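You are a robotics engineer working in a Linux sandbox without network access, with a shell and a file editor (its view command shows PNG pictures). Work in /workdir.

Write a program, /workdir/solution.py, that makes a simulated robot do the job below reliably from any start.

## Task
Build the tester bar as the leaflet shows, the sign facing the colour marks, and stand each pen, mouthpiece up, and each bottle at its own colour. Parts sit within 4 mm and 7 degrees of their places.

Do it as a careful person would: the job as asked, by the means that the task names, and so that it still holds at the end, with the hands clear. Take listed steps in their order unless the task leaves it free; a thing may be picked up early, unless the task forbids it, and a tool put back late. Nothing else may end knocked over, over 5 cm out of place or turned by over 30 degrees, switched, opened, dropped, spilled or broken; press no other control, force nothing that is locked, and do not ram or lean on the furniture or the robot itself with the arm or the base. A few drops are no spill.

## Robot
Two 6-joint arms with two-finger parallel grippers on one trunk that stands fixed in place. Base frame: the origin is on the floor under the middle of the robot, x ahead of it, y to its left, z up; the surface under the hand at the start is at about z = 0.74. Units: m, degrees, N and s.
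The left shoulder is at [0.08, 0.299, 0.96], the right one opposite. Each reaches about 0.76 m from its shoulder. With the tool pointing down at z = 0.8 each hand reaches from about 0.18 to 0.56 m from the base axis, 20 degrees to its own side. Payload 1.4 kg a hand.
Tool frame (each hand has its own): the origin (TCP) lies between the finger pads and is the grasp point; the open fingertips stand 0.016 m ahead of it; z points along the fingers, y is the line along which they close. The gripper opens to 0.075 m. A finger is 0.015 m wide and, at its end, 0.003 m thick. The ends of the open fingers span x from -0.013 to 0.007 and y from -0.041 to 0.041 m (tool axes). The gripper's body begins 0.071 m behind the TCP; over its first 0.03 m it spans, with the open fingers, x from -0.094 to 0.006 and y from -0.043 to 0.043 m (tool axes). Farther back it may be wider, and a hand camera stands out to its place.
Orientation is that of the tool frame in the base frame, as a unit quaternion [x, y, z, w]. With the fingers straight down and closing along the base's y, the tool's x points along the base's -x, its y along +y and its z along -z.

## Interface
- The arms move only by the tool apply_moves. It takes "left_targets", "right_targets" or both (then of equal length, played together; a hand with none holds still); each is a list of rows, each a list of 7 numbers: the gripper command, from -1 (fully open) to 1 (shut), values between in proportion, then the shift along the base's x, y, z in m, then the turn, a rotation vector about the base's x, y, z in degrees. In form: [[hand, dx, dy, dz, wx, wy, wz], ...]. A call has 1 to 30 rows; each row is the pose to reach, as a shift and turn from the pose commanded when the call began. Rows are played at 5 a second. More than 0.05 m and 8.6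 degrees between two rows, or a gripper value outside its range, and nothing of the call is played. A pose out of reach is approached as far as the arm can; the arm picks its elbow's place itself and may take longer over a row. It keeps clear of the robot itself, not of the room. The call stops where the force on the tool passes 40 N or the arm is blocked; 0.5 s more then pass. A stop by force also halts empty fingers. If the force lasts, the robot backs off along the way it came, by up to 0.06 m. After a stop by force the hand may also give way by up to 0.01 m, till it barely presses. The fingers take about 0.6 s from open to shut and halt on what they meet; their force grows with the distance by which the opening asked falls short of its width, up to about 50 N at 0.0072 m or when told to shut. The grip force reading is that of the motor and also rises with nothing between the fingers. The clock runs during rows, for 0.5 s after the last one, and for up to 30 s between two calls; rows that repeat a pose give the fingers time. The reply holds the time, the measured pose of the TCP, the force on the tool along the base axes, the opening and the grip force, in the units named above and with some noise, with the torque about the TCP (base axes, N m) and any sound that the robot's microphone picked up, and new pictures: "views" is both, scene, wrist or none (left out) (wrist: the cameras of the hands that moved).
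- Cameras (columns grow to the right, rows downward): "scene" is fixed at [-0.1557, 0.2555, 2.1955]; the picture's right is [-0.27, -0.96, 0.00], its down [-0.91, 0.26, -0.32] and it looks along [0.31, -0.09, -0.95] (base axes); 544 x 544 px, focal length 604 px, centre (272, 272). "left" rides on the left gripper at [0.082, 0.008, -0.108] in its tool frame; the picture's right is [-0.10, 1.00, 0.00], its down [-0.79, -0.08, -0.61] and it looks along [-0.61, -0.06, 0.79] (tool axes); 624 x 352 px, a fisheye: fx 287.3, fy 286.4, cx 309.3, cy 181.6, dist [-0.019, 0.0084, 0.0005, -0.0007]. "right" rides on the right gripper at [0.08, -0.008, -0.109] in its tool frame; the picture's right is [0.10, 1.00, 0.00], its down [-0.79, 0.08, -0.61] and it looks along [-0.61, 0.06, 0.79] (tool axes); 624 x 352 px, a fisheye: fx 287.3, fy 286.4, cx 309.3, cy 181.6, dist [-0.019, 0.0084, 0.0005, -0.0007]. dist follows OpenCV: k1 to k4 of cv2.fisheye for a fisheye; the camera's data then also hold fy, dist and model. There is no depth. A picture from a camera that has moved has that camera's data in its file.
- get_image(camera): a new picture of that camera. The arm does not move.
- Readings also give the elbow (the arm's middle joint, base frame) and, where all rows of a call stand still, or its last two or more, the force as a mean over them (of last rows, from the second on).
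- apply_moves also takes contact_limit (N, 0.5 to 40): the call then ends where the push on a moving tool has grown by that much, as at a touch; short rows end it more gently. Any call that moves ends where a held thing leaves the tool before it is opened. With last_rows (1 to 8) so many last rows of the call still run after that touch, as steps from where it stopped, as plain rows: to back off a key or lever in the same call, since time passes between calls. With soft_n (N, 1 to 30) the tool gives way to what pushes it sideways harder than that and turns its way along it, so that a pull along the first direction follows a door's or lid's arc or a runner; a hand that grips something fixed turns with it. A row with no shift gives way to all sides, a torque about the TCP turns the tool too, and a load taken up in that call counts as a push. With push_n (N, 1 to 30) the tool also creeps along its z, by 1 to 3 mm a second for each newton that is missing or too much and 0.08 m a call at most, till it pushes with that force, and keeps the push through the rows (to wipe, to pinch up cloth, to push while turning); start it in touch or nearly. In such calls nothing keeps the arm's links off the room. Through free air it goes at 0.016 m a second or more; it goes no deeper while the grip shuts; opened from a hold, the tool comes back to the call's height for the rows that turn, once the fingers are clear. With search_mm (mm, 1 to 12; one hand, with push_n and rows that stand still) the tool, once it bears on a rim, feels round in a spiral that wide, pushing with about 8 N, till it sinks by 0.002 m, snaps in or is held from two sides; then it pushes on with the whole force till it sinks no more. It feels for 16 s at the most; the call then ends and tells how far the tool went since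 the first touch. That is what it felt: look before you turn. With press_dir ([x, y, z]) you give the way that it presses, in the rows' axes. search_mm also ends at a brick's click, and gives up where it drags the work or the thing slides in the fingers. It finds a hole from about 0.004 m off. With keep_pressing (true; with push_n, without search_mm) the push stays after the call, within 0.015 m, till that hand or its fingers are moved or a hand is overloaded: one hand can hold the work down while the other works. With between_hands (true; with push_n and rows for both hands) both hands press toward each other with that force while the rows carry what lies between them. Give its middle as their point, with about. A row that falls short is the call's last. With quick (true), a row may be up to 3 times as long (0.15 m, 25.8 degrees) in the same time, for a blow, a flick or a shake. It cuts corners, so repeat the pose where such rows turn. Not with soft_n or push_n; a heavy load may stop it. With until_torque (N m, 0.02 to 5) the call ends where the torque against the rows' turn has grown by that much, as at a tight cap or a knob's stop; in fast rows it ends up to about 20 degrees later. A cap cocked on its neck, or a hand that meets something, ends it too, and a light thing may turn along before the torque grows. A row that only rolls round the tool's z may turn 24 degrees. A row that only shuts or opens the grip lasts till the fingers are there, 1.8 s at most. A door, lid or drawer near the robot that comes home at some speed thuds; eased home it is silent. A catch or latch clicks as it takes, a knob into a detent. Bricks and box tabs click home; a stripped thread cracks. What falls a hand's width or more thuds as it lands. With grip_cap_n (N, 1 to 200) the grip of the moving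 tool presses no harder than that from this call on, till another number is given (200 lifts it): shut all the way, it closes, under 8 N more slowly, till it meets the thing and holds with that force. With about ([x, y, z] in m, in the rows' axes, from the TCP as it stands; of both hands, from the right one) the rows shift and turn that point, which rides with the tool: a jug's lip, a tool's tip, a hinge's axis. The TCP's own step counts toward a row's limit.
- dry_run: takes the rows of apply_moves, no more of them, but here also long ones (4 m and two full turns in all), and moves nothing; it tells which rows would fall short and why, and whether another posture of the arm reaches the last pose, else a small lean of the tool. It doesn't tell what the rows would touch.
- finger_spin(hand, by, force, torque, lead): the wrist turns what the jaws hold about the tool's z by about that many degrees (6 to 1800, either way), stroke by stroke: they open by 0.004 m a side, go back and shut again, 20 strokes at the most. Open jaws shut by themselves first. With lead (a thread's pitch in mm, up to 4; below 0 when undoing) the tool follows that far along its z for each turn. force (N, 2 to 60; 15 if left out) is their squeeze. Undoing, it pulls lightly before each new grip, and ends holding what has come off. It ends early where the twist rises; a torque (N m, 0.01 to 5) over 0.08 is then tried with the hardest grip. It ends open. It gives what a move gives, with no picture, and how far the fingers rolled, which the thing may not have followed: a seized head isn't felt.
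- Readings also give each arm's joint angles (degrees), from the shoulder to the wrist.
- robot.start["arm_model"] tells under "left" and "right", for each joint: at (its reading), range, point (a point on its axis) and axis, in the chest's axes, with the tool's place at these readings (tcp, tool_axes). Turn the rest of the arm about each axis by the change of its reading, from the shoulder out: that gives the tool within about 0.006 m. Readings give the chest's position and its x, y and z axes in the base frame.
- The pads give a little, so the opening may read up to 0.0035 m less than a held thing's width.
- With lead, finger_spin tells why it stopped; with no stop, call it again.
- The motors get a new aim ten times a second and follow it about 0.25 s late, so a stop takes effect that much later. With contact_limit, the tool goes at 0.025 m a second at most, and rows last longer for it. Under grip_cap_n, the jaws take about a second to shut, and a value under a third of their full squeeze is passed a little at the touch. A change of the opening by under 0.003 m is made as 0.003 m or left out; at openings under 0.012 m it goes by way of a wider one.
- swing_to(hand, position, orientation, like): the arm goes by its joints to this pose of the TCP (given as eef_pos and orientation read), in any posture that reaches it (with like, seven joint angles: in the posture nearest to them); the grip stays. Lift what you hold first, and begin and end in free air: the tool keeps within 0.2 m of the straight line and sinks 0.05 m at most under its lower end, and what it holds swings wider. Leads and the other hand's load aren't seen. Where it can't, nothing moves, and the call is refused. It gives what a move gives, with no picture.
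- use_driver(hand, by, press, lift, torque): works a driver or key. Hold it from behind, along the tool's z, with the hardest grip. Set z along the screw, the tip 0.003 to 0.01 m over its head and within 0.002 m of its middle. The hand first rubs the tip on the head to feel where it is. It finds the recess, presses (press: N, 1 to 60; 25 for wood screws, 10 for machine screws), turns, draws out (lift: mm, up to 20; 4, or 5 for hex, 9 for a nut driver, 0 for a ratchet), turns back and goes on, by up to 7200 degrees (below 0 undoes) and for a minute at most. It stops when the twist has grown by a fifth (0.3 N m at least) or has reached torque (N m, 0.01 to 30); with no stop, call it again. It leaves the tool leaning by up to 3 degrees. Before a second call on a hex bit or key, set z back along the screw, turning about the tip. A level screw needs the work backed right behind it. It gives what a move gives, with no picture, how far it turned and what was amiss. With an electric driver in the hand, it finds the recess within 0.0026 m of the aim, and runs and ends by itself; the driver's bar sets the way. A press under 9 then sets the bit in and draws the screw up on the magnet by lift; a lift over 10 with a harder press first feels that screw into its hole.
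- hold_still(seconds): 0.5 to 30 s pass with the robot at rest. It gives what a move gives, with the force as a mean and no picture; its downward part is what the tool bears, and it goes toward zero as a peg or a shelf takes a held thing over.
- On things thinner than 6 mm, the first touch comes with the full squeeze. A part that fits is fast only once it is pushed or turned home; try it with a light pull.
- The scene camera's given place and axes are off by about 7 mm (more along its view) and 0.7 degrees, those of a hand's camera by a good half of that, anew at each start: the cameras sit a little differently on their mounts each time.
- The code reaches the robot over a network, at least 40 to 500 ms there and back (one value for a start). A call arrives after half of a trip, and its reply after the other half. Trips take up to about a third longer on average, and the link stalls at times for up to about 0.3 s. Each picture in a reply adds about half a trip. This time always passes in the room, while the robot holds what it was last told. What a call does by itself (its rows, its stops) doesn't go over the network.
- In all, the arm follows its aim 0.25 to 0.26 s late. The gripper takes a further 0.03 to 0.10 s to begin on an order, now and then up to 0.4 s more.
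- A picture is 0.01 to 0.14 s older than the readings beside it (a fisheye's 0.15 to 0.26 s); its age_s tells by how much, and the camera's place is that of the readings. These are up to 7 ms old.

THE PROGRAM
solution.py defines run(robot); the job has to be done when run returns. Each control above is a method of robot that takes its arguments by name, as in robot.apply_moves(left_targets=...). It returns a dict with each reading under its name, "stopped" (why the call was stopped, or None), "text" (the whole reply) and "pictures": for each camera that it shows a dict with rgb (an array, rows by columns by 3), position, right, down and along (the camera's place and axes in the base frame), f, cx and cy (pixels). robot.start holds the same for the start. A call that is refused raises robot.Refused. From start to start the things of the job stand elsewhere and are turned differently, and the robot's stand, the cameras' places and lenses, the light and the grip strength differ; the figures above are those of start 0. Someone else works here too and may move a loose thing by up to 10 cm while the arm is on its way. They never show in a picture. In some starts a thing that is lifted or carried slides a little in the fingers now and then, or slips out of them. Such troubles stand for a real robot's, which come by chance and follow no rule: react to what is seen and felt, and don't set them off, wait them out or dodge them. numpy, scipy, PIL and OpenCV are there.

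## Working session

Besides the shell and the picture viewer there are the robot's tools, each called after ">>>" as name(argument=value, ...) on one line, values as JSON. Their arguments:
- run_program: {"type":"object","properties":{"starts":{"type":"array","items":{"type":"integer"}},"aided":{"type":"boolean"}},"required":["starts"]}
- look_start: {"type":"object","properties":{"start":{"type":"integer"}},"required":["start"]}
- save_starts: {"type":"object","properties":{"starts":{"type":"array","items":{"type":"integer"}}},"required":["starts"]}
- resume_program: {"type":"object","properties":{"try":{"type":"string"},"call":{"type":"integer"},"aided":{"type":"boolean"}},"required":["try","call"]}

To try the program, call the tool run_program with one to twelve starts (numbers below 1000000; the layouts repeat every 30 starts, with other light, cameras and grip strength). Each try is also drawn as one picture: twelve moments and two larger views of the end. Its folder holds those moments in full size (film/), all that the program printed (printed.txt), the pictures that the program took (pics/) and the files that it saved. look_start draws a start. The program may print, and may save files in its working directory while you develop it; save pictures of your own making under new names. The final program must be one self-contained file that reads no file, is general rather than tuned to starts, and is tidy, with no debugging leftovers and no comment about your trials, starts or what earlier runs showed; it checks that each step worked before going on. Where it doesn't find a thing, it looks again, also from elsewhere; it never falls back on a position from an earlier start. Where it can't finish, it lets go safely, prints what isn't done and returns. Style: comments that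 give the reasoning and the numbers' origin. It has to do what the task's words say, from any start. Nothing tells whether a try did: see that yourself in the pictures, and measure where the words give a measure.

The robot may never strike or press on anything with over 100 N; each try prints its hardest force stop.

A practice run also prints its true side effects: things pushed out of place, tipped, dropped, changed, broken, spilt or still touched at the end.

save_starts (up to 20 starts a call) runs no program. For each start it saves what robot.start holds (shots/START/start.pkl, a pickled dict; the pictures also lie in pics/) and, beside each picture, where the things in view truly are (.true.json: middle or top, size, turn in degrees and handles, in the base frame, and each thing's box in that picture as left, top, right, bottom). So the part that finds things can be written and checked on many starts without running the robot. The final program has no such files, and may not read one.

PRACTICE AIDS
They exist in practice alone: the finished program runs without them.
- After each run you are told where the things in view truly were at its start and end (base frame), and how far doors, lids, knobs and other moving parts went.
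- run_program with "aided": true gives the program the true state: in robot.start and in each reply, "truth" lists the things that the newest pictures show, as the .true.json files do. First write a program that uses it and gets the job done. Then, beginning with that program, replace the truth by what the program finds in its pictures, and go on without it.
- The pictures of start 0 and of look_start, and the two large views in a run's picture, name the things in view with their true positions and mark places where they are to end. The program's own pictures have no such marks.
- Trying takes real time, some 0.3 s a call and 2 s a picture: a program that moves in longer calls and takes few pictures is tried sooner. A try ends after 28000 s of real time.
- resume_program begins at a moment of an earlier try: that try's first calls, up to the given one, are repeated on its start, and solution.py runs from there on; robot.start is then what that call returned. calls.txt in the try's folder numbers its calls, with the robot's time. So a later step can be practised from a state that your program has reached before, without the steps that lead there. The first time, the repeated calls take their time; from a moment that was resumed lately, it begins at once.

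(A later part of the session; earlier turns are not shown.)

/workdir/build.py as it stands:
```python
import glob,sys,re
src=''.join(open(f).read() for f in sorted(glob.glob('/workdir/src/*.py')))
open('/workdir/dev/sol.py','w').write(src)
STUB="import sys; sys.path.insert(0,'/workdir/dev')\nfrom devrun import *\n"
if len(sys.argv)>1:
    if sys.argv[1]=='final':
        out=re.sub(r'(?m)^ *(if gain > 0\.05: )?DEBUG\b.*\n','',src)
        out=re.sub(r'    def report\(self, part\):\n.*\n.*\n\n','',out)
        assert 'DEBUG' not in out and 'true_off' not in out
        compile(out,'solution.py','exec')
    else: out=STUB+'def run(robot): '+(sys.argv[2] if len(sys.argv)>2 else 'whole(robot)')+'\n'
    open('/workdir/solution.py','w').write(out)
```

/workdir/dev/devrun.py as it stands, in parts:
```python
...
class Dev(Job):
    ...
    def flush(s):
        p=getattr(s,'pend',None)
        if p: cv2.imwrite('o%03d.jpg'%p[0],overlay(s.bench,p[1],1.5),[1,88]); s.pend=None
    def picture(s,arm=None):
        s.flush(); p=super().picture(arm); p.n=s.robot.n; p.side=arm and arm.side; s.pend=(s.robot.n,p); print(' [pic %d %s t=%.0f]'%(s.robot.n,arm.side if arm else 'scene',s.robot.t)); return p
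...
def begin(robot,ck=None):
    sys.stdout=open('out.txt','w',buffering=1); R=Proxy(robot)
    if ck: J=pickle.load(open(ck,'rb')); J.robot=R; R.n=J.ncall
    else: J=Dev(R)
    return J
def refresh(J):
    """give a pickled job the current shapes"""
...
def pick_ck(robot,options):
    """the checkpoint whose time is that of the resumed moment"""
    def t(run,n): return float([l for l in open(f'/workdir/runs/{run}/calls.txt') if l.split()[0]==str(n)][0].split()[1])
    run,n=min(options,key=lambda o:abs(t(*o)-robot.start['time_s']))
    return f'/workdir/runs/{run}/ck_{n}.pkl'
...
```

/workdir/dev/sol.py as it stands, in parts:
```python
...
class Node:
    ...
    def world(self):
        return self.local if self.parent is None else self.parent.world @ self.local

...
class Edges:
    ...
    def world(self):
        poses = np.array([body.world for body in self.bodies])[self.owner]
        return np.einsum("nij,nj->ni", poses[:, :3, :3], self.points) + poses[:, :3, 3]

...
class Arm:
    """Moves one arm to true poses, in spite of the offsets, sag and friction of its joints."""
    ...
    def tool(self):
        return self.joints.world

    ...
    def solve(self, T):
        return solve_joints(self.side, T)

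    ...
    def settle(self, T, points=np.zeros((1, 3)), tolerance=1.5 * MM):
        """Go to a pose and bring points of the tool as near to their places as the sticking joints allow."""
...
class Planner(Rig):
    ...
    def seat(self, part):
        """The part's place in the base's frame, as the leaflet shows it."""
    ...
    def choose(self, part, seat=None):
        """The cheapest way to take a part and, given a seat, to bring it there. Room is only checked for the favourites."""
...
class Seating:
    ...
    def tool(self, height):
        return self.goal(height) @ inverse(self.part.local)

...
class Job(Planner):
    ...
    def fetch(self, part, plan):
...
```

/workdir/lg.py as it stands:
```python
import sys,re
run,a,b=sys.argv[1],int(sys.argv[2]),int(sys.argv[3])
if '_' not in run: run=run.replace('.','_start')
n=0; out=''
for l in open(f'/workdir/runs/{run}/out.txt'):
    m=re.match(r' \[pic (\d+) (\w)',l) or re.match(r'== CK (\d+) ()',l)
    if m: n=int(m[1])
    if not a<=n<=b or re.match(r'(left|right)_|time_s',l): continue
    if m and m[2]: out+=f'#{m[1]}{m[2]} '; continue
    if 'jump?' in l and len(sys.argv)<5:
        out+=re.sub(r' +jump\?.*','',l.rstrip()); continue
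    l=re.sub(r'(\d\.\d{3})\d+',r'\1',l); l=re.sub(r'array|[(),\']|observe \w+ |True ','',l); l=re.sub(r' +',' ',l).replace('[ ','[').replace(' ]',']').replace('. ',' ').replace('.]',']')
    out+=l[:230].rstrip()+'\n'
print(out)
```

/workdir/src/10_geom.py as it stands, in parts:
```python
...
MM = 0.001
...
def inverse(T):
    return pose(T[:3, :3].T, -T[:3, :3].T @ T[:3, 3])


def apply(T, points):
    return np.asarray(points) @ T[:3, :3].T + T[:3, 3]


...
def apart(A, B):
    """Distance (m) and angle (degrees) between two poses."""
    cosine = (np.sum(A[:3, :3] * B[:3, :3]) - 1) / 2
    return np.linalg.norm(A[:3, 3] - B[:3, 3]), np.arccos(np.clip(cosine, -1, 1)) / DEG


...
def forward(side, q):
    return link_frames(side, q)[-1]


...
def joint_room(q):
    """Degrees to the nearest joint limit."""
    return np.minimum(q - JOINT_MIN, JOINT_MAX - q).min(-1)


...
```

View /workdir/v/ends.png

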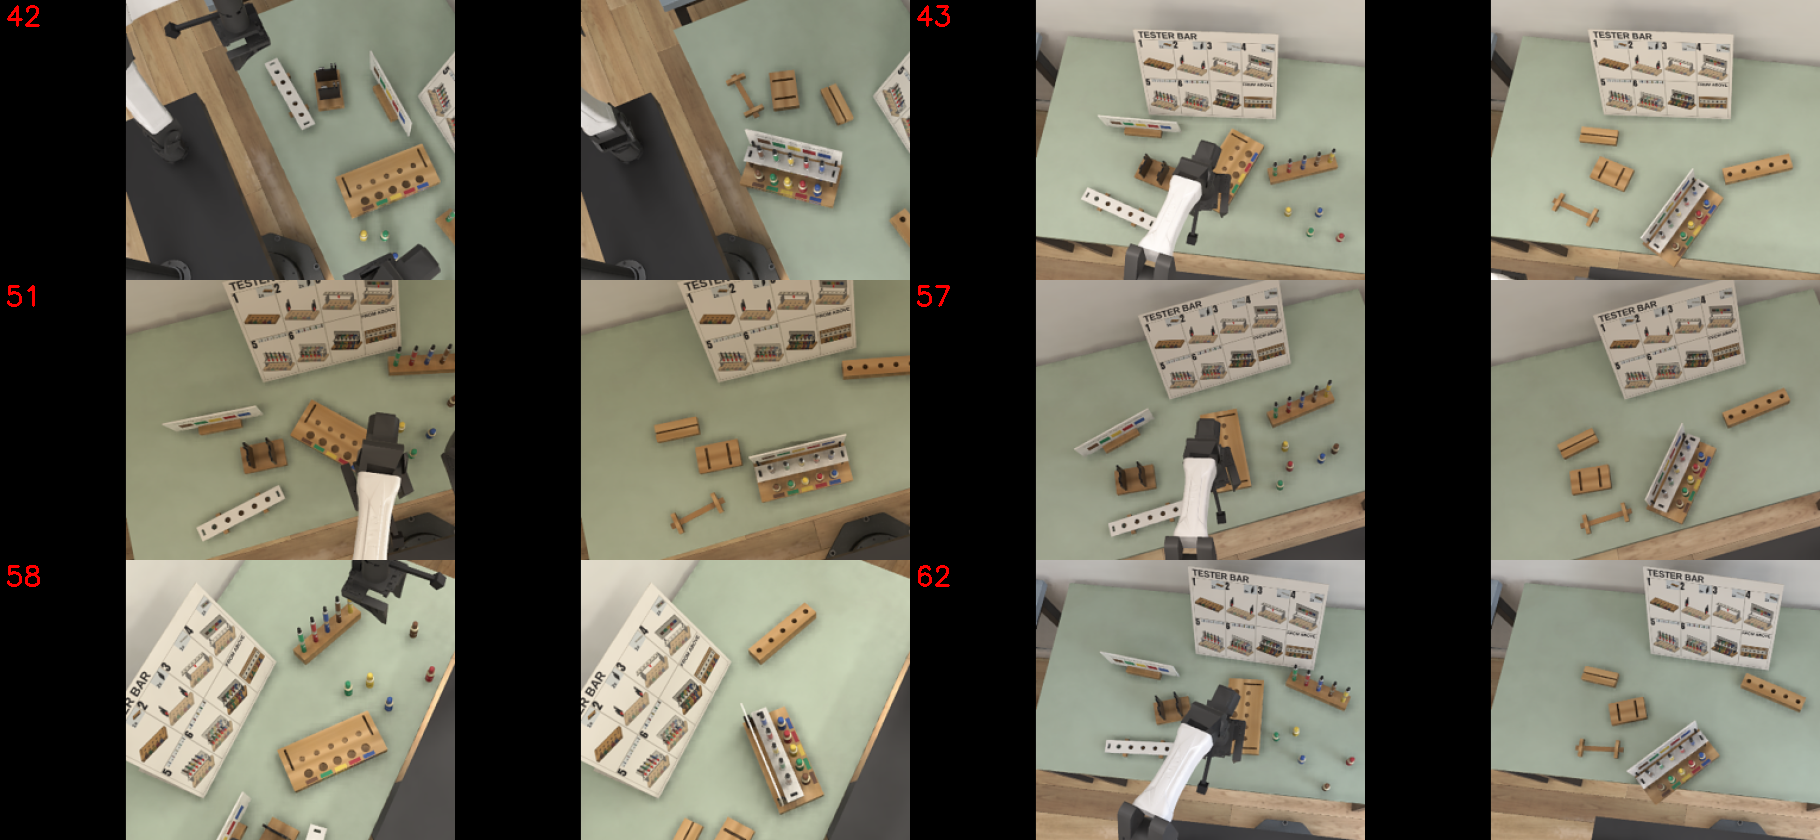

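```bash
cd /workdir && python3 lg.py 035.51 118 136 | cut -c1-220; echo ======; python3 lg.py 035.57 36 46 | cut -c1-220; echo =====; python3 lg.py 035.62 34 43 | cut -c1-220;  echo =====; python3 lg.py 035.62 142 160 | cut -c1-220
```

```text
#120r #121l obs base 0.87 [0.76 0.88] [-0.7 0.6 0.1] [0.2 -0] -0.0 T [-1 1 1] 0
#124r #125l placed 0.98 [-0.7 0.6 -0] [0.1 -0.1] 0.0 T [-1 1 0] 0
== CK 125 next sign cpu 116
plan sign 4.290 left 1 4 0
 way 10 miss 7 [pic 127 left t=322]
approach 0.82 0.009 0.963
#130l approach 0.69 0.008 1.064
something holds the left hand back

======
#36l == CK 36 next side panel cpu 82
plan side panel 0.288 left 1 0 0
 way 1 miss 3 [pic 39 left t=152]
approach 0.88 0.033 1.321
#41l the panel block has moved
== CK 42 next side panel cpu 83
plan side panel 0.879 left 2 0 0
 way 6 miss 2 [pic 44 left t=162]
approach 0.95 0.000 0.343
#46l approach 0.9 0.001 0.519
width 0.005
 way 8 miss 2 [pic 53 right t=189]

=====
#35l == CK 35 next side panel cpu 97
plan side panel 0.179 left 1 0 0
 way 8 miss 2 [pic 37 left t=151]
approach 0.92 0.020 0.485
#39l the panel block has moved
== CK 40 next side panel cpu 98
plan side panel 0.879 left 1 0 0
 way 8 miss 2 [pic 42 left t=157]
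approach 0.88 0.001 0.608

=====
#144r #145l placed 0.98 [0.1 -1.2 -0.3] [-0 -0.6] 0.0 T [1 -1 0] 0
== CK 145 next sign cpu 128
plan sign 7.525 left 1 8 0
 way 13 miss 7 [pic 147 left t=344]
approach 0.88 0.014 2.004
#149l approach 0.82 0.015 2.001
the sign needs another grasp
== CK 152 next sign cpu 129
plan sign 9.067 left 1 9 0
 way 26 miss 1 [pic 154 left t=355]
approach 0.91 0.000 0.153
#158l approach 0.84 0.002 0.341
width 0.003
 way 9 miss 2 [pic 170 right t=391]
```

```bash
cd /workdir && cat src/40_arm.py; cat lg.py; cat dev/cat.py; cat dev/pv.py
```

```text
# ---------------------------------------------------------------- one arm

# Both were measured: the first by pressing on the table, the second in steps of 0.1 degrees.
STIFFNESS = np.array([80, 80, 80, 10, 10, 10]) * DEG  # N m per degree
FRICTION = np.array([0.15, 0.72, 0.5, 0.35, 0.25, 0.27])  # degrees by which a moving joint trails its aim
# By how much the cameras find the joints off their readings: lastingly, and from posture to posture.
OFFSET, PLAY = np.array([2, 0.8, 0.8, 2.5, 1.5, 2.5]) * DEG, 0.15 * DEG
FULL_OPENING, FINGERTIP = 0.075, 0.016

# Spheres round the links: the joint's index, the middle in its frame, the radius.
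LINKS = ([(1, (0, 0, z), radius) for z, radius in ((0, 0.06), (0.09, 0.05), (0.18, 0.05), (0.264, 0.05))]
         + [(2, (x, 0, 0.06), 0.045) for x in (0.0, 0.06, 0.12, 0.18, 0.245)]
         + [(3, (x, 0, z), 0.038) for x, z in ((0, -0.04), (0.07, -0.074))]
         + [(6, (x, 0, z), 0.018) for x, z in ((0.01, -0.115), (0.035, -0.115), (0.06, -0.115), (0.082, -0.113))])
ELBOW, WRIST = 4, 9  # how many of the spheres come before these
PALM_SKIN, FINGER_SKIN = skin(palm_shape(), 14), skin(finger_shape(1), 7)


class Arm:
    """Moves one arm to true poses, in spite of the offsets, sag and friction of its joints."""

    def __init__(self, rig, side):
        self.rig, self.side, bench, start = rig, side, rig.bench, rig.robot.start
        self.joints = bench.add(Joints(side), np.r_[OFFSET, [PLAY] * 6])
        self.palm = bench.add(Node("palm", self.joints, solids=palm_shape()))
        self.fingers = {sign: bench.add(Node("finger", self.palm, solids=finger_shape(sign))) for sign in (-1, 1)}
        self.links = [bench.add(Node("link", solids=[solid])) for solid in link_shapes()]
        self.held = self.plan = None
        self.calibrated = False
        self.read(start)
        mount = inverse(self.tool) @ camera_pose(start["pictures"][side])
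        self.camera = bench.add(Node("camera", self.joints, mount), spread(4, 0.5))
        self.aim, self.grip = self.joints.readings, FULL_OPENING
        self.sag = np.zeros(6)

    @property
    def tool(self):
        return self.joints.world

    @property
    def load(self):
        """Points on the held part, in the tool's frame."""
        return self.held and apply(self.held.local, self.held.skin)

    @property
    def bereft(self):
        """Whether the fingers have closed on the place of the part that they held."""
        return self.held and self.width < kind_of(self.held).width / 2

    def read(self, reply):
        # The angles come rounded to 0.1 degrees; the tool's position tells some of the lost digits.
        q = np.delete(reply[self.side + "_joint angles"], 2)
        position = forward(self.side, q)[:3, 3]
        J = tool_jacobian(self.side, q, position)[:3] * DEG
        q += J.T @ np.linalg.solve(J @ J.T + (0.1 * MM / 0.03) ** 2 * np.eye(3), reply[self.side + "_eef_pos"] - position)
        keep = np.exp(-np.abs(q - self.joints.readings) / 6)  # the play is another after some degrees
        self.rig.bench.fade(self.joints.slots[6:], keep, PLAY)
        self.joints.errors = self.joints.errors * np.r_[np.ones(6), keep]
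        self.joints.read(q)
        for link, frame in zip(self.links, link_frames(self.side, self.joints.angles)[1:]):
            link.local = frame
        self.width = reply[self.side + "_grip_width"]
        for sign, finger in self.fingers.items():
            finger.local = shift(y=sign * (self.width + MM) / 2)  # the gap is 1 mm wider than it reads

    def solve(self, T):
        return solve_joints(self.side, T)

    def spheres(self, q, opening, load=None):
        """Middles and radii that cover the arm in a posture, with the points of a load."""
        frames = link_frames(self.side, q)
        finger = FINGER_SKIN + [0, opening / 2, 0]
        points = np.vstack([PALM_SKIN, finger, finger * [1, -1, 1]] + ([] if load is None else [load]))
        return (np.vstack([[apply(frames[k], middle) for k, middle, _ in LINKS], apply(frames[6], points)]),
                np.r_[[radius for _, _, radius in LINKS], np.zeros(len(points))])

    def send(self, aims, pace=1.0, rest=1, **options):
        """Play a line of joint aims."""
        poses, aims = [], np.clip(aims, JOINT_MIN - STRETCH + 0.5, JOINT_MAX - 0.5)
        for a, b in zip([self.aim, *aims], aims):
            # At full pace a row is half as long as the longest allowed.
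            distance, angle = apart(forward(self.side, a), forward(self.side, b))
            rows = int(max(distance / 0.025, angle / 5, np.abs(b - a).max() / 5) / pace) + 1
            poses += [a + (b - a) * (k + 1) / rows for k in range(rows)]
        poses += [poses[-1]] * rest
        for chunk in np.array_split(poses, (len(poses) + 29) // 30):
            origin = forward(self.side, self.aim)
            rows = [[1 - 2 * self.grip / FULL_OPENING, *(T[:3, 3] - origin[:3, 3]), *rotation_vector(T @ inverse(origin)) / DEG]
                    for T in (forward(self.side, q) for q in chunk)]
            reply = self.rig.call("apply_moves", **{self.side + "_targets": np.array(rows).tolist()}, **options)
            self.aim = chunk[-1]
            if reply["stopped"] or "hand out of reach" in reply["text"]:
                self.renew_aim()
                raise Trouble(f"the {self.side} arm stopped: {reply['stopped'] or 'a row fell short'}")
            if self.bereft:
                raise Trouble(f"the {self.side} hand is empty")

    def renew_aim(self):
        """Rows count from the last command, which is unknown after a stop; a swing to the present pose renews it."""
        self.aim = self.joints.readings  # near enough, should the swing be refused
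        aim = self.aim + self.sag
        T = forward(self.side, aim)
        with contextlib.suppress(Trouble):
            self.rig.call("swing_to", hand=self.side, position=T[:3, 3].tolist(), like=np.insert(aim, 2, 0).tolist(),
                          orientation=Rotation.from_matrix(T[:3, :3]).as_quat().tolist())
            self.aim = aim

    def follow(self, postures, pace=1.0):
        """Go through true postures in free air. Each joint's aim leads by its sag and its friction."""
        aims, aim, at = [], self.aim, self.joints.readings
        for posture in postures:
            wanted = posture - self.joints.offsets
            moves = np.abs(wanted - at) > 0.05
            aim = np.where(moves, wanted + self.sag + np.sign(wanted - at) * FRICTION, aim)
            at = np.where(moves, wanted, at)
            aims.append(aim)
        self.send(aims, pace)
        self.sag += 0.35 * np.clip(at - self.joints.readings, -0.8, 0.8)  # a part only, as joints stick and slip

    def line(self, T, pace=0.4):
        """Take the tool straight to a pose."""
        distance, angle = apart(self.tool, T)
        steps = int(max(distance / 0.012, angle / 4)) + 1
        postures = self.solve(np.array([blend(self.tool, T, (k + 1) / steps) for k in range(steps)]))
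        if joint_room(postures[-1]) < -4:
            raise Trouble("a pose is out of reach")
        self.follow(postures, pace)

    def creep(self, points, goals):
        """Bring points of the tool a short way to their goals by the stiff joints, which make the smaller jumps."""
        q, here = self.joints.angles, apply(self.tool, points)
        weights = np.array([1, 1, 1, 0, 0, 1 if np.ptp(points, axis=0).max() > 0.03 else 0])
        J = np.vstack([tool_jacobian(self.side, q, point)[:3] for point in here]) * DEG * weights
        self.follow([q + np.linalg.solve(J.T @ J + (0.2 * MM) ** 2 * np.eye(6), J.T @ (goals - here).ravel())], 0.25)

    def settle(self, T, points=np.zeros((1, 3)), tolerance=1.5 * MM):
        """Go to a pose and bring points of the tool as near to their places as the sticking joints allow."""
        for tries in range(7):
            distance, angle = apart(self.tool, T)
            if distance > 10 * MM and tries >= 3:
                self.relax()
                raise Trouble(f"something holds the {self.side} hand back")
            if distance > 8 * MM or angle > 1:
                self.line(T)
            elif np.linalg.norm((apply(T, points) - apply(self.tool, points)) * (1, 1, 0.6), axis=1).max() > tolerance:
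                self.creep(points, apply(T, points))
            else:
                break

    def press(self, T, point, force, pace=0.25):
        """Go toward a pose, at which a point of the tool is to press down with a force.

        The wrist is eight times softer than the arm, so each joint's aim leads by its own share."""
        q = self.solve(T)
        lead = -force * tool_jacobian(self.side, q, apply(T, point))[2] / STIFFNESS
        friction = FRICTION * np.tanh((q - self.joints.angles + lead / 2) / 0.2)
        self.send([q - self.joints.offsets + self.sag + lead + friction], pace)

    def relax(self):
        """Stop pressing on whatever the hand touches."""
        self.send([self.joints.readings + self.sag])

        self.grip = opening
        self.send([self.aim], rest=0)
import sys,re
run,a,b=sys.argv[1],int(sys.argv[2]),int(sys.argv[3])
if '_' not in run: run=run.replace('.','_start')
n=0; out=''
for l in open(f'/workdir/runs/{run}/out.txt'):
    m=re.match(r' \[pic (\d+) (\w)',l) or re.match(r'== CK (\d+) ()',l)
    if m: n=int(m[1])
    if not a<=n<=b or re.match(r'(left|right)_|time_s',l): continue
    if m and m[2]: out+=f'#{m[1]}{m[2]} '; continue
    if 'jump?' in l and len(sys.argv)<5:
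        out+=re.sub(r' +jump\?.*','',l.rstrip()); continue
    l=re.sub(r'(\d\.\d{3})\d+',r'\1',l); l=re.sub(r'array|[(),\']|observe \w+ |True ','',l); l=re.sub(r' +',' ',l).replace('[ ','[').replace(' ]',']').replace('. ',' ').replace('.]',']')
    out+=l[:230].rstrip()+'\n'
print(out)
import sys,cv2,numpy as np
d=sys.argv[1]; d=d if '_' in d else d.replace('.','_start')
ims=[]
for n in sys.argv[2:]:
    im=cv2.imread(f'/workdir/runs/{d}/o{int(n):03d}.jpg'); im=cv2.resize(im,(780,440)) if im.shape[0]!=im.shape[1] else np.pad(cv2.resize(im,(440,440)),((0,0),(0,340),(0,0)))
    cv2.putText(im,n,(5,25),0,0.9,(0,0,255),2); ims.append(im)
if len(ims)%2: ims.append(ims[0]*0)
cv2.imwrite('/workdir/v/cat.png',np.vstack([np.hstack(ims[k:k+2]) for k in range(0,len(ims),2)]))
# pv.py run.start t0 t1 [every] : the program's pictures between two robot times
import sys,glob,cv2,numpy as np
run=sys.argv[1].replace('.','_start'); t0,t1=float(sys.argv[2]),float(sys.argv[3]); ev=int(sys.argv[4]) if len(sys.argv)>4 else 1
calls=[(int(l.split()[0]),float(l.split()[1])) for l in open(f'/workdir/runs/{run}/calls.txt') if 'get_image' in l]
files=sorted((f for f in glob.glob(f'/workdir/runs/{run}/pics/*.png') if '/000_' not in f),key=lambda f:int(f.split('/')[-1].split('_')[0]))
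assert len(calls)==len(files)
ims=[]
for (c,t),f in [x for x in zip(calls,files) if t0<=x[0][1]<=t1][::ev]:
    im=cv2.imread(f); im=cv2.resize(im,(468,264),interpolation=cv2.INTER_AREA) if im.shape[0]!=im.shape[1] else np.pad(cv2.resize(im,(264,264)),((0,0),(0,204),(0,0)))
    cv2.putText(im,f'c{c} {t:.0f}s '+f.split('_')[-1][:1],(5,20),0,0.6,(0,0,255),2); ims.append(im)
while len(ims)%4: ims.append(ims[0]*0)
cv2.imwrite('/workdir/v/pv.png',np.vstack([np.hstack(ims[k:k+4]) for k in range(0,len(ims),4)])); print(len(ims))
```

```bash
cd /workdir && python3 lg.py 035.51 126 175 | cut -c1-220; sed -n 126,146p runs/035_start51/calls.txt | cut -c1-160; grep -n "holds the left" -B8 -A12 runs/035_start51/out.txt | cut -c1-200; ls runs/035_start51/o1[2-5]*
```

```text
#130l approach 0.69 0.008 1.064
something holds the left hand back
== CK 137 next sign cpu 120
plan sign 4.424 left 0 3 0
 way 10 miss 8 [pic 139 left t=345]
approach 0.7 0.003 2.310
#142l approach 0.75 0.003 2.602
width 0.003
 way 1 miss 1 [pic 153 right t=377]
#154l obs base 0.83 [0.79 0.98] [9.2 0.8 66.7] [0.1 0.2] -0.0 T [9 0 67] 0
#159r #160l obs base 0.86 [0.88 0.95] [1.4 0.4 37.3] [-0.2 0] -0.4 T [1 0 38] 0
#162l obs base 0.86 [0.96] [-0.3 0.6 37.8] [-0.2 -0.1] -0.0 T [-1 0 39] 0
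 creep 34 [[1.9 -0.2 -1.4] [2.0 -0.2 -1.3]]
 press 34 [[0.6 -4.2 -9.5] [0.3 -4.2 -6.7]]
#172r #173l obs base 0.86 [0.92 0.96] [-1.2 0.9 29.7] [-0.2 0] 0.2 T [-2 1 30] 0

126 322.2 s apply_moves
127 322.6 s get_image
128 326.2 s apply_moves
129 327.5 s apply_moves
130 327.9 s get_image
131 333.5 s apply_moves
132 334.8 s apply_moves
133 336.3 s apply_moves
134 337.5 s apply_moves
135 338.9 s hold_still
136 339.9 s apply_moves
137 343.2 s apply_moves
138 345.0 s apply_moves
139 345.4 s get_image
140 351.2 s apply_moves
141 352.4 s apply_moves
142 352.8 s get_image
143 355.7 s apply_moves
144 357.0 s apply_moves
145 358.4 s apply_moves
146 360.1 s apply_moves
103- [pic 125 left t=316]
104-placed 0.98 (array([-0.7,  0.6, -0. ]), array([ 0.1, -0.1]), 0.0, ('T', [-1, 1, 0], 0))
105-== CK 125 next sign cpu 116
106-plan sign 4.290382439777234 left (1, 4, 0)
107-   way 10 miss 7 [pic 127 left t=322]
108-approach True 0.82 (0.009017297760860837, 0.9631904518586462)
109- [pic 130 left t=328]
110-approach True 0.69 (0.008516933876660073, 1.0646281251637364)
111:something holds the left hand back
112-== CK 137 next sign cpu 120
113-plan sign 4.424810023013747 left (0, 3, 0)
114-   way 10 miss 8 [pic 139 left t=345]
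115-approach True 0.7 (0.003654706705169999, 2.3106551775143958)
116- [pic 142 left t=352]
117-approach True 0.75 (0.0034838672955307126, 2.602716924955132)
118-width 0.0034
119-   way 1 miss 1 [pic 153 right t=377]
120- [pic 154 left t=377]
121-obs base 0.83   jump? sign 0.79 0.78 [0 0 0 0 0 0]
122- [0.79 0.98] (array([ 9.2,  0.8, 66.7]), array([0.1, 0.2]), -0.0, ('T', [9, 0, 67], 0))
123- [pic 159 right t=386]
runs/035_start51/o120.jpg
runs/035_start51/o121.jpg
runs/035_start51/o124.jpg
runs/035_start51/o125.jpg
runs/035_start51/o127.jpg
runs/035_start51/o130.jpg
runs/035_start51/o139.jpg
runs/035_start51/o142.jpg
runs/035_start51/o153.jpg
runs/035_start51/o154.jpg
runs/035_start51/o159.jpg
```

```bash
cd /workdir && cat dev/devrun.py; python3 dev/cat.py 035.51 127 130 139 142; ls runs/035_start51 | grep -v '^o' | head -40
```

```text
"""dev wrapper: logging, checkpoints, overlays"""
import sys,os,json,pickle,time,traceback
sys.path.insert(0,'/workdir/dev')
import sol
from sol import *
from draw import overlay
np.set_printoptions(precision=4,suppress=True,linewidth=200,legacy='1.25')
class Proxy:
    watch=None
    def __init__(s,r): s.r=r; s.n=0; s.start=r.start; s.Refused=r.Refused; s.truth=r.start.get('truth'); s.t=0
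    def __getattr__(s,name):
        f=getattr(s.r,name)
        def g(**k):
            s.n+=1; out=f(**k)
            if out.get('truth'): s.truth=out['truth']
            s.t=out.get('time_s',s.t); s.last=out
            if s.watch: print('   W',s.n,name[:5],out.get(s.watch[0]+'_eef_pos'),out.get(s.watch[0]+'_grip_width'),out.get(s.watch[0]+'_joint angles'),[(t['name'],t['centre'],t['tilt'],t['yaw']) for t in s.truth or [] if s.watch[1] in t['name']])
            if out.get('stopped'): print('   STOP',s.n)
            for k in out:
                if 'out of reach' in k: print('   SHORT',s.n,out[k])
            return out
        return g
class Dev(Job):
    def __getstate__(s): return {k:v for k,v in s.__dict__.items() if k not in('robot','pend')}
    def flush(s):
        p=getattr(s,'pend',None)
        if p: cv2.imwrite('o%03d.jpg'%p[0],overlay(s.bench,p[1],1.5),[1,88]); s.pend=None
    def picture(s,arm=None):
        s.flush(); p=super().picture(arm); p.n=s.robot.n; p.side=arm and arm.side; s.pend=(s.robot.n,p); print(' [pic %d %s t=%.0f]'%(s.robot.n,arm.side if arm else 'scene',s.robot.t)); return p
    def call(s,name,**k): s.flush(); return super().call(name,**k)
    def save(s,tag):
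        s.flush(); s.ncall=s.robot.n; pickle.dump(s,open('ck_%d.pkl'%s.robot.n,'wb')); print('== CK',s.robot.n,tag,'cpu %.0f'%time.process_time(),flush=True)
    def step(s,parts):
        s.save('next '+(label(parts[0]) if parts else 'inspect'))
        super().step(parts)
    stop_lost=True
    def note(s,seating,pictures):
        N=s.bench.nodes
        pickle.dump(dict(nodes=[(n.parent and N.index(n.parent),n.local,n.lost,n.colour) for n in N],joints=[(a.joints.readings,a.joints.errors,a.width) for a in s.arms],
            cov=s.bench.covariance.astype('f8'),arm=s.arms.index(seating.arm),part=N.index(seating.part),root=N.index(seating.root),pics=[(p.side,p.n) for p in pictures],truth=s.robot.truth),open('ob_%03d.pkl'%s.robot.n,'wb'))
        return 'obs'
    def true_off(s,part):
        T=s.robot.truth or []; b=[t for t in T if t['name']=='tester bar base']
        key={'side panel':'side panel','shelf':'pen shelf','sign':'sign','pen':'tester pen','bottle':'tester bottle'}[part.name]
        c=[t for t in T if t['name'].endswith(key)]
        if not b or not c: return ''
        W=flat(*b[0]['centre'][:2],b[0]['yaw'],.7605); mid=apply(part.world,part.centre)
        t=min(c,key=lambda t:np.linalg.norm(t['centre']-mid))
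        return 'T',((apply(inverse(W),t['centre'])-apply(s.seat(part),part.centre))/MM).round().astype(int).tolist(),t.get('tilt')
    def true(s,name):
        return [t for t in s.robot.truth or [] if name in t['name']]
def begin(robot,ck=None):
    sys.stdout=open('out.txt','w',buffering=1); R=Proxy(robot)
    if ck: J=pickle.load(open(ck,'rb')); J.robot=R; R.n=J.ncall
    else: J=Dev(R)
    return J
def refresh(J):
    """give a pickled job the current shapes"""
    B=J.bench; N=Bench()
    for a,b in zip(B.nodes,N.nodes):
        if a.solids:
            a.solids=b.solids; a.samples=b.samples; a.corners=b.corners; a.hull=b.hull; a.centre=b.centre; a.radius=b.radius; a.__dict__.pop('skin',None)
            if a.colour: a.paint(a.colour)
    for arm in J.arms:
        for n,sol_ in [(arm.palm,palm_shape())]+[(f,finger_shape(k)) for k,f in arm.fingers.items()]:
            n.solids=sol_; n.samples=np.vstack([s.samples for s in sol_])

def whole(robot,ck=None):
    J=begin(robot,ck); t=time.time()
    try:
        if ck: refresh(J)
        else:
            with contextlib.suppress(Trouble): J.survey()
        J.work(); print('DONE',len(J.done),J.inspected); J.save('worked'); J.finish()
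    except BaseException: traceback.print_exc(file=sys.stdout)
    J.save('end'); print('wall %.0f'%(time.time()-t))

def watch_fetch(robot,ck,side,name,k,after=None):
    J=begin(robot,ck); refresh(J); J.robot.watch=(side,name)
    try:
        part=J.parts[k]; plan=J.choose(part,J.bench.base.world@J.seat(part)); print(plan)
        J.fetch(part,plan); print('tool',plan.arm.tool[:3,3],'part',part.middle); J.picture(plan.arm); J.picture()
        if after: after(J,plan.arm,part)
    except BaseException: traceback.print_exc(file=sys.stdout)
    J.flush()
def watch_steps(robot,ck,side,name,n=1):
    J=begin(robot,ck); refresh(J); J.robot.watch=(side,name)
    try:
        for _ in range(n):
            try: Job.step(J,[p for p in J.parts if p not in J.done])
            except Trouble as t:
                print(t); J.recover()
    except BaseException: traceback.print_exc(file=sys.stdout)
    J.flush()
def pick_ck(robot,options):
    """the checkpoint whose time is that of the resumed moment"""
    def t(run,n): return float([l for l in open(f'/workdir/runs/{run}/calls.txt') if l.split()[0]==str(n)][0].split()[1])
    run,n=min(options,key=lambda o:abs(t(*o)-robot.start['time_s']))
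    return f'/workdir/runs/{run}/ck_{n}.pkl'
def carry(J,arm,part):
    s=Seating(J,arm,J.bench.base,J.seat(part)); J.travel(arm,arm.solve(s.tool(KINDS[part.name].gates[0]+HOVER_UP)@shift(z=-HOVER_BACK))); J.park(arm,15); J.picture()
calls.txt
ck_11.pkl
ck_125.pkl
ck_137.pkl
ck_189.pkl
ck_225.pkl
ck_24.pkl
ck_264.pkl
ck_298.pkl
ck_334.pkl
ck_378.pkl
ck_412.pkl
ck_441.pkl
ck_469.pkl
ck_499.pkl
ck_5.pkl
ck_53.pkl
ck_530.pkl
ck_537.pkl
ck_540.pkl
ck_95.pkl
film
film.png
pics
printed.txt
solution.py
```

View /workdir/v/cat.png

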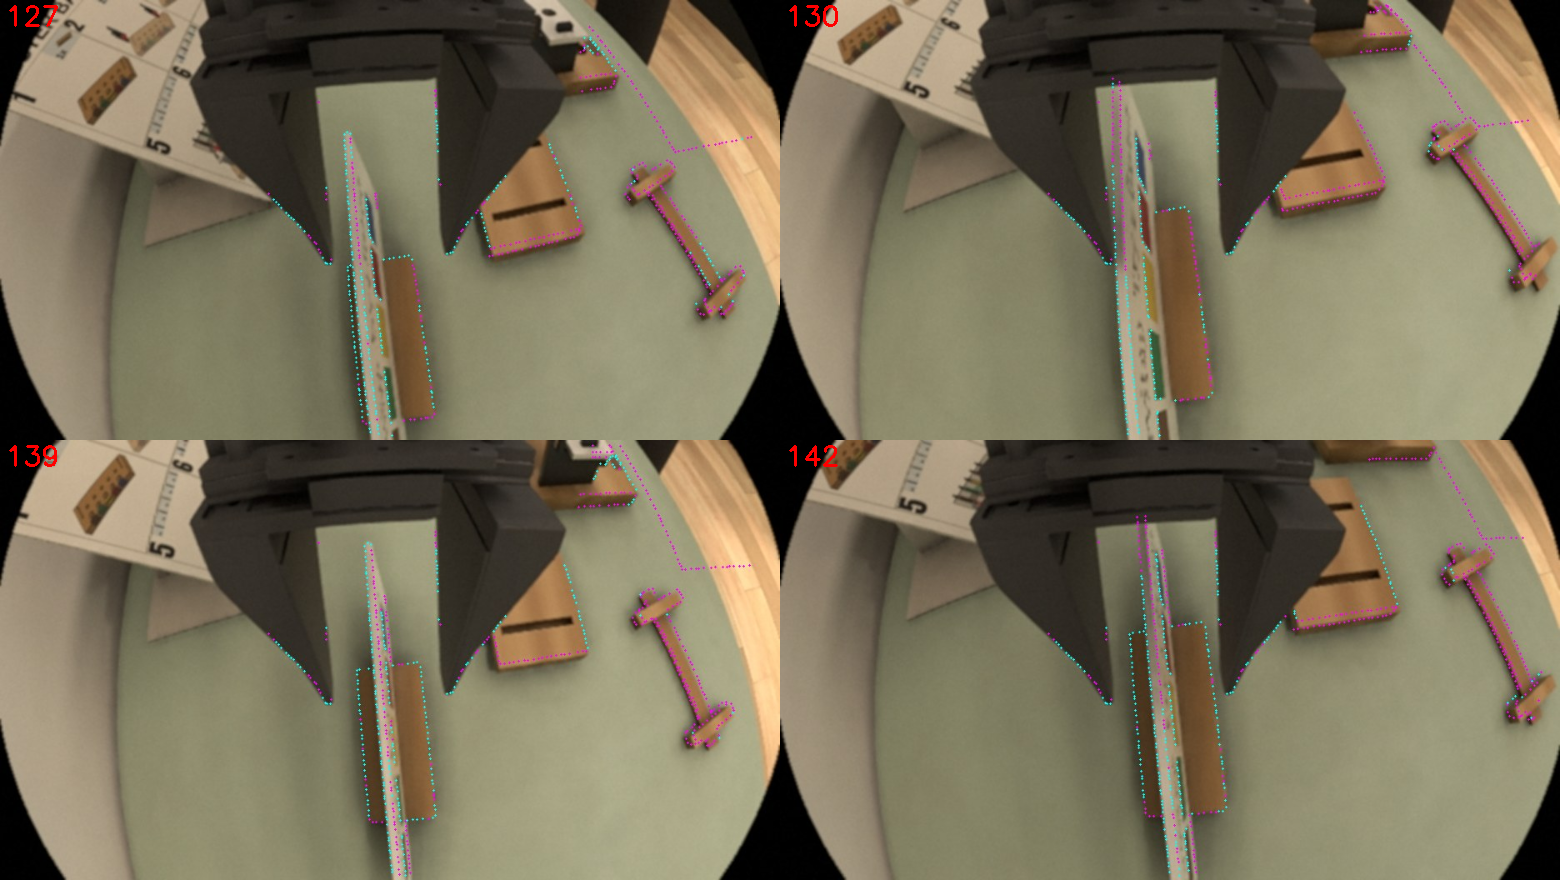

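```bash
cd /workdir && cat >> dev/devrun.py <<'E'
def watch_sign(robot,options):
    J=begin(robot,pick_ck(robot,options)); refresh(J); J.robot.watch=('left','sign')
    arm=J.arms[0]; settle=Arm.settle
    def st(self,T,*a,**k):
        print('  SETTLE from',(inverse(T)@self.tool)[:3,3]/MM,'room',joint_room(self.solve(T)),'q',self.solve(T),'reach err',apart(forward(self.side,self.solve(T)),T))
        try: settle(self,T,*a,**k)
        finally: print('  SETTLED off',(inverse(T)@self.tool)[:3,3]/MM,'tool in sign',apply(inverse(J.bench.sign.world),self.tool[:3,3])/MM,'sign mid',J.bench.sign.middle,'aim',self.aim,'offs',self.joints.offsets,'sag',self.sag)
    Arm.settle=st
    try:
        part=J.bench.sign; plan=J.choose(part,J.bench.base.world@J.seat(part)); print(plan)
        try: J.fetch(part,plan)
        except Trouble as t: print(t)
        J.picture(arm); J.picture()
    except BaseException: traceback.print_exc(file=sys.stdout)
    J.flush()
E
python3 build.py dev "watch_sign(robot,[('035_start51',125)])"; sed -n 1,192p src/10_geom.py | sed -n 75,192p
```

```text
    """Distance (m) and angle (degrees) between two poses."""
    cosine = (np.sum(A[:3, :3] * B[:3, :3]) - 1) / 2
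    return np.linalg.norm(A[:3, 3] - B[:3, 3]), np.arccos(np.clip(cosine, -1, 1)) / DEG


def yaw_of(T):
    return np.arctan2(T[1, 0], T[0, 0]) / DEG


def tilt_of(T):
    return np.arccos(np.clip(T[2, 2], -1, 1)) / DEG


def wrap(degrees):
    return (degrees + 180) % 360 - 180


def first(items):
    return items[0]


def unit(vectors):
    return vectors / (np.linalg.norm(vectors, axis=-1, keepdims=True) + 1e-12)


DOWN = pose(np.diag([-1.0, 1.0, -1.0]))  # fingers straight down, closing along y


def hand(position, yaw=0.0, pitch=0.0, roll=0.0):
    """Tool pose whose fingers lean from straight down by pitch, toward the heading yaw."""
    return shift(*position) @ turn("z", yaw) @ turn("y", -pitch) @ turn("x", roll) @ DOWN


# ---------------------------------------------------------------- the arm's kinematics

# Link lengths and joint ranges are those of robot.start["arm_model"], turned into the posture
# with the upper arm upright, the forearm level and the tool down. The third of the seven
# joint readings belongs to no joint and is left out.
SHOULDER = np.array([0.06, 0.3, 0.96])
SHOULDER_OFFSET, UPPER_ARM, FOREARM, WRIST_LINK = 0.02, 0.264, (0.245, 0.06), 0.0741
WRIST_IN_TOOL = np.array([-0.044, 0.0, -0.1663])
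# The elbow is straight at 14 degrees; near there a millimetre takes degrees, so 26 counts as its limit.
JOINT_MIN = np.array([-148.0, -88, 26, -88, 2, -118])
JOINT_MAX = np.array([173.0, 118, 175, 88, 178, 118])
STRETCH = np.array([0, 0, 10, 0, 0, 0])  # how far it may go beyond that


def shoulder(side):
    return SHOULDER * [1, SIDES[side], 1]


def heading(side, point):
    """Direction (degrees) in which the arm's first axis sees a point."""
    away = np.asarray(point)[:2] - shoulder(side)[:2]
    return np.arctan2(away[1], away[0]) / DEG


def link_frames(side, q):
    """Frames of the six joints and of the tool."""
    s = SIDES[side]
    steps = [shift(*shoulder(side)) @ turn("z", -s * q[0]),
             shift(SHOULDER_OFFSET) @ turn("y", q[1]),
             shift(z=UPPER_ARM) @ turn("y", q[2] - 90),
             shift(FOREARM[0], 0, FOREARM[1]) @ turn("y", q[3] - 90),
             shift(z=-WRIST_LINK) @ turn("x", s * (q[4] - 90)),
             turn("z", s * q[5]),
             DOWN @ shift(*-WRIST_IN_TOOL)]
    return list(itertools.accumulate(steps, np.matmul))


def forward(side, q):
    return link_frames(side, q)[-1]


def joint_twists(side, q):
    """Per radian of each joint (columns): the velocity at the origin and the spin."""
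    s, frames = SIDES[side], link_frames(side, q)
    axes = np.array([sign * F[:3, k] for F, (sign, k) in
                     zip(frames, [(-s, 2), (1, 1), (1, 1), (1, 1), (s, 0), (s, 2)])])
    origins = np.array([F[:3, 3] for F in frames[:6]])
    return np.hstack([np.cross(origins, axes), axes]).T


def solve_joints(side, T):
    """Joint angles (elbow up) for a tool pose or an array of them; out of reach, those of the stretched arm."""
    s, R = SIDES[side], T[..., :3, :3]
    x, y, z = np.moveaxis(R @ WRIST_IN_TOOL + T[..., :3, 3] - shoulder(side), -1, 0)
    azimuth = np.arctan2(y, x)
    (xx, xy, xz), (yx, yy, yz), (_, _, zz) = np.moveaxis(R @ DOWN[:3, :3], (-2, -1), (0, 1))
    cos, sin = np.cos(azimuth), np.sin(azimuth)
    pitch = np.arctan2(cos * xz + sin * yz, zz)
    out, up = np.hypot(x, y) - SHOULDER_OFFSET + WRIST_LINK * np.sin(pitch), z + WRIST_LINK * np.cos(pitch)
    forearm = np.hypot(*FOREARM)
    bend = np.arccos(np.clip((out ** 2 + up ** 2 - UPPER_ARM ** 2 - forearm ** 2) / (2 * UPPER_ARM * forearm), -1, 1))
    lean = np.arctan2(out, up) - np.arctan2(forearm * np.sin(bend), UPPER_ARM + forearm * np.cos(bend))
    elbow = bend + np.arctan2(FOREARM[1], FOREARM[0])
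    return np.stack([-s * azimuth, lean, elbow, np.pi + pitch - lean - elbow,
                     np.pi / 2 - s * np.arcsin(np.clip(cos * yz - sin * xz, -1, 1)),
                     s * np.arctan2(cos * yx - sin * xx, cos * yy - sin * xy)], -1) / DEG


def joint_room(q):
    """Degrees to the nearest joint limit."""
    return np.minimum(q - JOINT_MIN, JOINT_MAX - q).min(-1)


def strain(q):
    """Cost of a posture: it grows near the joints' limits, and a little as the wrist turns aside."""
    room = joint_room(q)
    cost = (np.maximum(16 - room, 0) / 10) ** 2 + ((q[..., 4] - 90) / 60) ** 2 + (q[..., 5] / 200) ** 2
    return np.where(room > 2, cost, np.inf)


def tool_jacobian(side, q, point):
    """Velocity of a point on the tool and its spin, per radian of each joint."""
    twists = joint_twists(side, q)
    return np.vstack([twists[:3] + np.cross(twists[3:].T, point).T, twists[3:]])
```

>>> resume_program(try="035_start51", call=125, aided=true)

```text
start 51: the program ran to its end; ended at 336 s after 9 calls; force stops 0; side effects: none; picture: runs/036_start51/film.png
truly, at the start (base frame, m): tester bar base middle [0.499, 0.22, 0.751], turned -135.0 degrees; side panel middle [0.514, 0.471, 0.79], turned -94.0 degrees; side panel middle [0.51, 0.411, 0.79], turned -94.0 degrees; pen shelf middle [0.374, 0.536, 0.757], turned -78.0 degrees; sign middle [0.64, 0.539, 0.79], turned -94.0 degrees; brown tester pen middle [0.639, -0.124, 0.81], turned 78.0 degrees; tobacco tester bottle middle [0.519, -0.118, 0.771], turned -64.0 degrees; green tester pen middle [0.668, 0.008, 0.81], turned 78.0 degrees; menthol tester bottle middle [0.404, 0.037, 0.771], turned 56.0 degrees; yellow tester pen middle [0.63, -0.168, 0.81], turned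 78.0 degrees; vanilla tester bottle middle [0.485, 0.047, 0.771], turned 16.0 degrees; red tester pen middle [0.658, -0.036, 0.81], turned 78.0 degrees; cherry tester bottle middle [0.407, -0.144, 0.771], turned -145.0 degrees; blue tester pen middle [0.649, -0.08, 0.81], turned 78.0 degrees; blueberry tester bottle middle [0.445, -0.03, 0.771], turned -3.0 degrees; panel block middle [0.512, 0.441, 0.749], turned -94.0 degrees
truly, at the end (base frame, m): tester bar base middle [0.408, 0.224, 0.751], turned -92.0 degrees; side panel middle [0.435, 0.335, 0.791], turned -92.0 degrees; side panel middle [0.426, 0.112, 0.791], turned -92.0 degrees; pen shelf middle [0.419, 0.225, 0.812], turned 88.0 degrees; sign middle [0.64, 0.539, 0.79], turned -94.0 degrees; brown tester pen middle [0.639, -0.124, 0.81], turned 78.0 degrees; tobacco tester bottle middle [0.519, -0.118, 0.771], turned -64.0 degrees; green tester pen middle [0.668, 0.008, 0.81], turned 78.0 degrees; menthol tester bottle middle [0.404, 0.037, 0.771], turned 56.0 degrees; yellow tester pen middle [0.63, -0.168, 0.81], turned 78.0 degrees; vanilla tester bottle middle [0.485, 0.047, 0.771], turned 16.0 degrees; red tester pen middle [0.658, -0.036, 0.81], turned 78.0 degrees; blue tester pen middle [0.649, -0.08, 0.81], turned 78.0 degrees; blueberry tester bottle middle [0.445, -0.03, 0.771], turned -3.0 degrees; sign block middle [0.641, 0.538, 0.749], turned -94.0 degrees; panel block middle [0.512, 0.441, 0.749], turned -94.0 degrees
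```

```bash
cd /workdir && cut -c1-330 runs/036_start51/out.txt
```

```text
Plan(cost=4.290382439777234, arm=<sol.Arm object at 0x7fbb7adb8ad0>, grasp=1, pick=4, put=0)
   W 126 apply [0.6146, 0.5236, 0.9113] 0.0443 [-16.4, 58.9, 0.0, 38.2, 62.7, 96.4, -115.2] [('sign', [0.64, 0.539, 0.79], 2, -94.0), ('sign block', [0.641, 0.538, 0.749], 0, -94.0)]
   way 10 miss 3   W 127 get_i None None None [('sign', [0.64, 0.539, 0.79], 2, -94.0), ('sign block', [0.641, 0.538, 0.749], 0, -94.0)]
 [pic 127 left t=322]
approach True 0.8 (0.008698509984669492, 1.0272427917335765)
  SETTLE from [ -8.4348   1.3685 -52.5597] room 5.925854306202453 q [ -21.9809   66.3417   35.8826   61.6192   95.2737 -112.0741] reach err (0.0, 0.0)
   W 128 apply [0.6271, 0.5399, 0.8668] 0.0443 [-17.4, 65.8, 0.0, 35.5, 58.2, 96.9, -115.4] [('sign', [0.64, 0.539, 0.79], 2, -94.0), ('sign block', [0.641, 0.538, 0.749], 0, -94.0)]
   W 129 apply [0.629, 0.5408, 0.8644] 0.0443 [-17.4, 66.8, 0.0, 34.1, 58.4, 96.9, -115.4] [('sign', [0.64, 0.539, 0.79], 2, -94.0), ('sign block', [0.641, 0.538, 0.749], 0, -94.0)]
   W 130 apply [0.6296, 0.5414, 0.8678] 0.0443 [-17.5, 66.9, 0.0, 33.1, 59.1, 96.9, -115.4] [('sign', [0.64, 0.539, 0.79], 2, -94.0), ('sign block', [0.641, 0.538, 0.749], 0, -94.0)]
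   W 131 apply [0.6281, 0.5417, 0.8627] 0.0443 [-17.5, 67.2, 0.0, 33.4, 59.0, 96.9, -115.6] [('sign', [0.64, 0.539, 0.79], 2, -94.0), ('sign block', [0.641, 0.538, 0.749], 0, -94.0)]
  SETTLED off [ 0.8397  2.6173 -0.6651] tool in sign [  5.0269 -12.535  106.2735] sign mid [0.6073 0.5803 0.79  ] aim [ -17.814    65.7672   34.6114   58.2768   97.004  -115.5172] offs [-4.3689 -0.1105  0.7837  3.247  -1.3795  3.2655] sag [-0.1231 -0.2693  0.2364  0.0326  0.0135  0.1677]
   W 132 get_i None None None [('sign', [0.64, 0.539, 0.79], 2, -94.0), ('sign block', [0.641, 0.538, 0.749], 0, -94.0)]
 [pic 132 left t=330]
approach True 0.67 (0.00944250219670017, 1.0179280775105763)
the sign needs another grasp
   W 133 get_i None None None [('sign', [0.64, 0.539, 0.79], 2, -94.0), ('sign block', [0.641, 0.538, 0.749], 0, -94.0)]
 [pic 133 left t=330]
   W 134 get_i None None None [('sign', [0.64, 0.539, 0.79], 2, -94.0), ('sign block', [0.641, 0.538, 0.749], 0, -94.0)]
 [pic 134 scene t=330]
```

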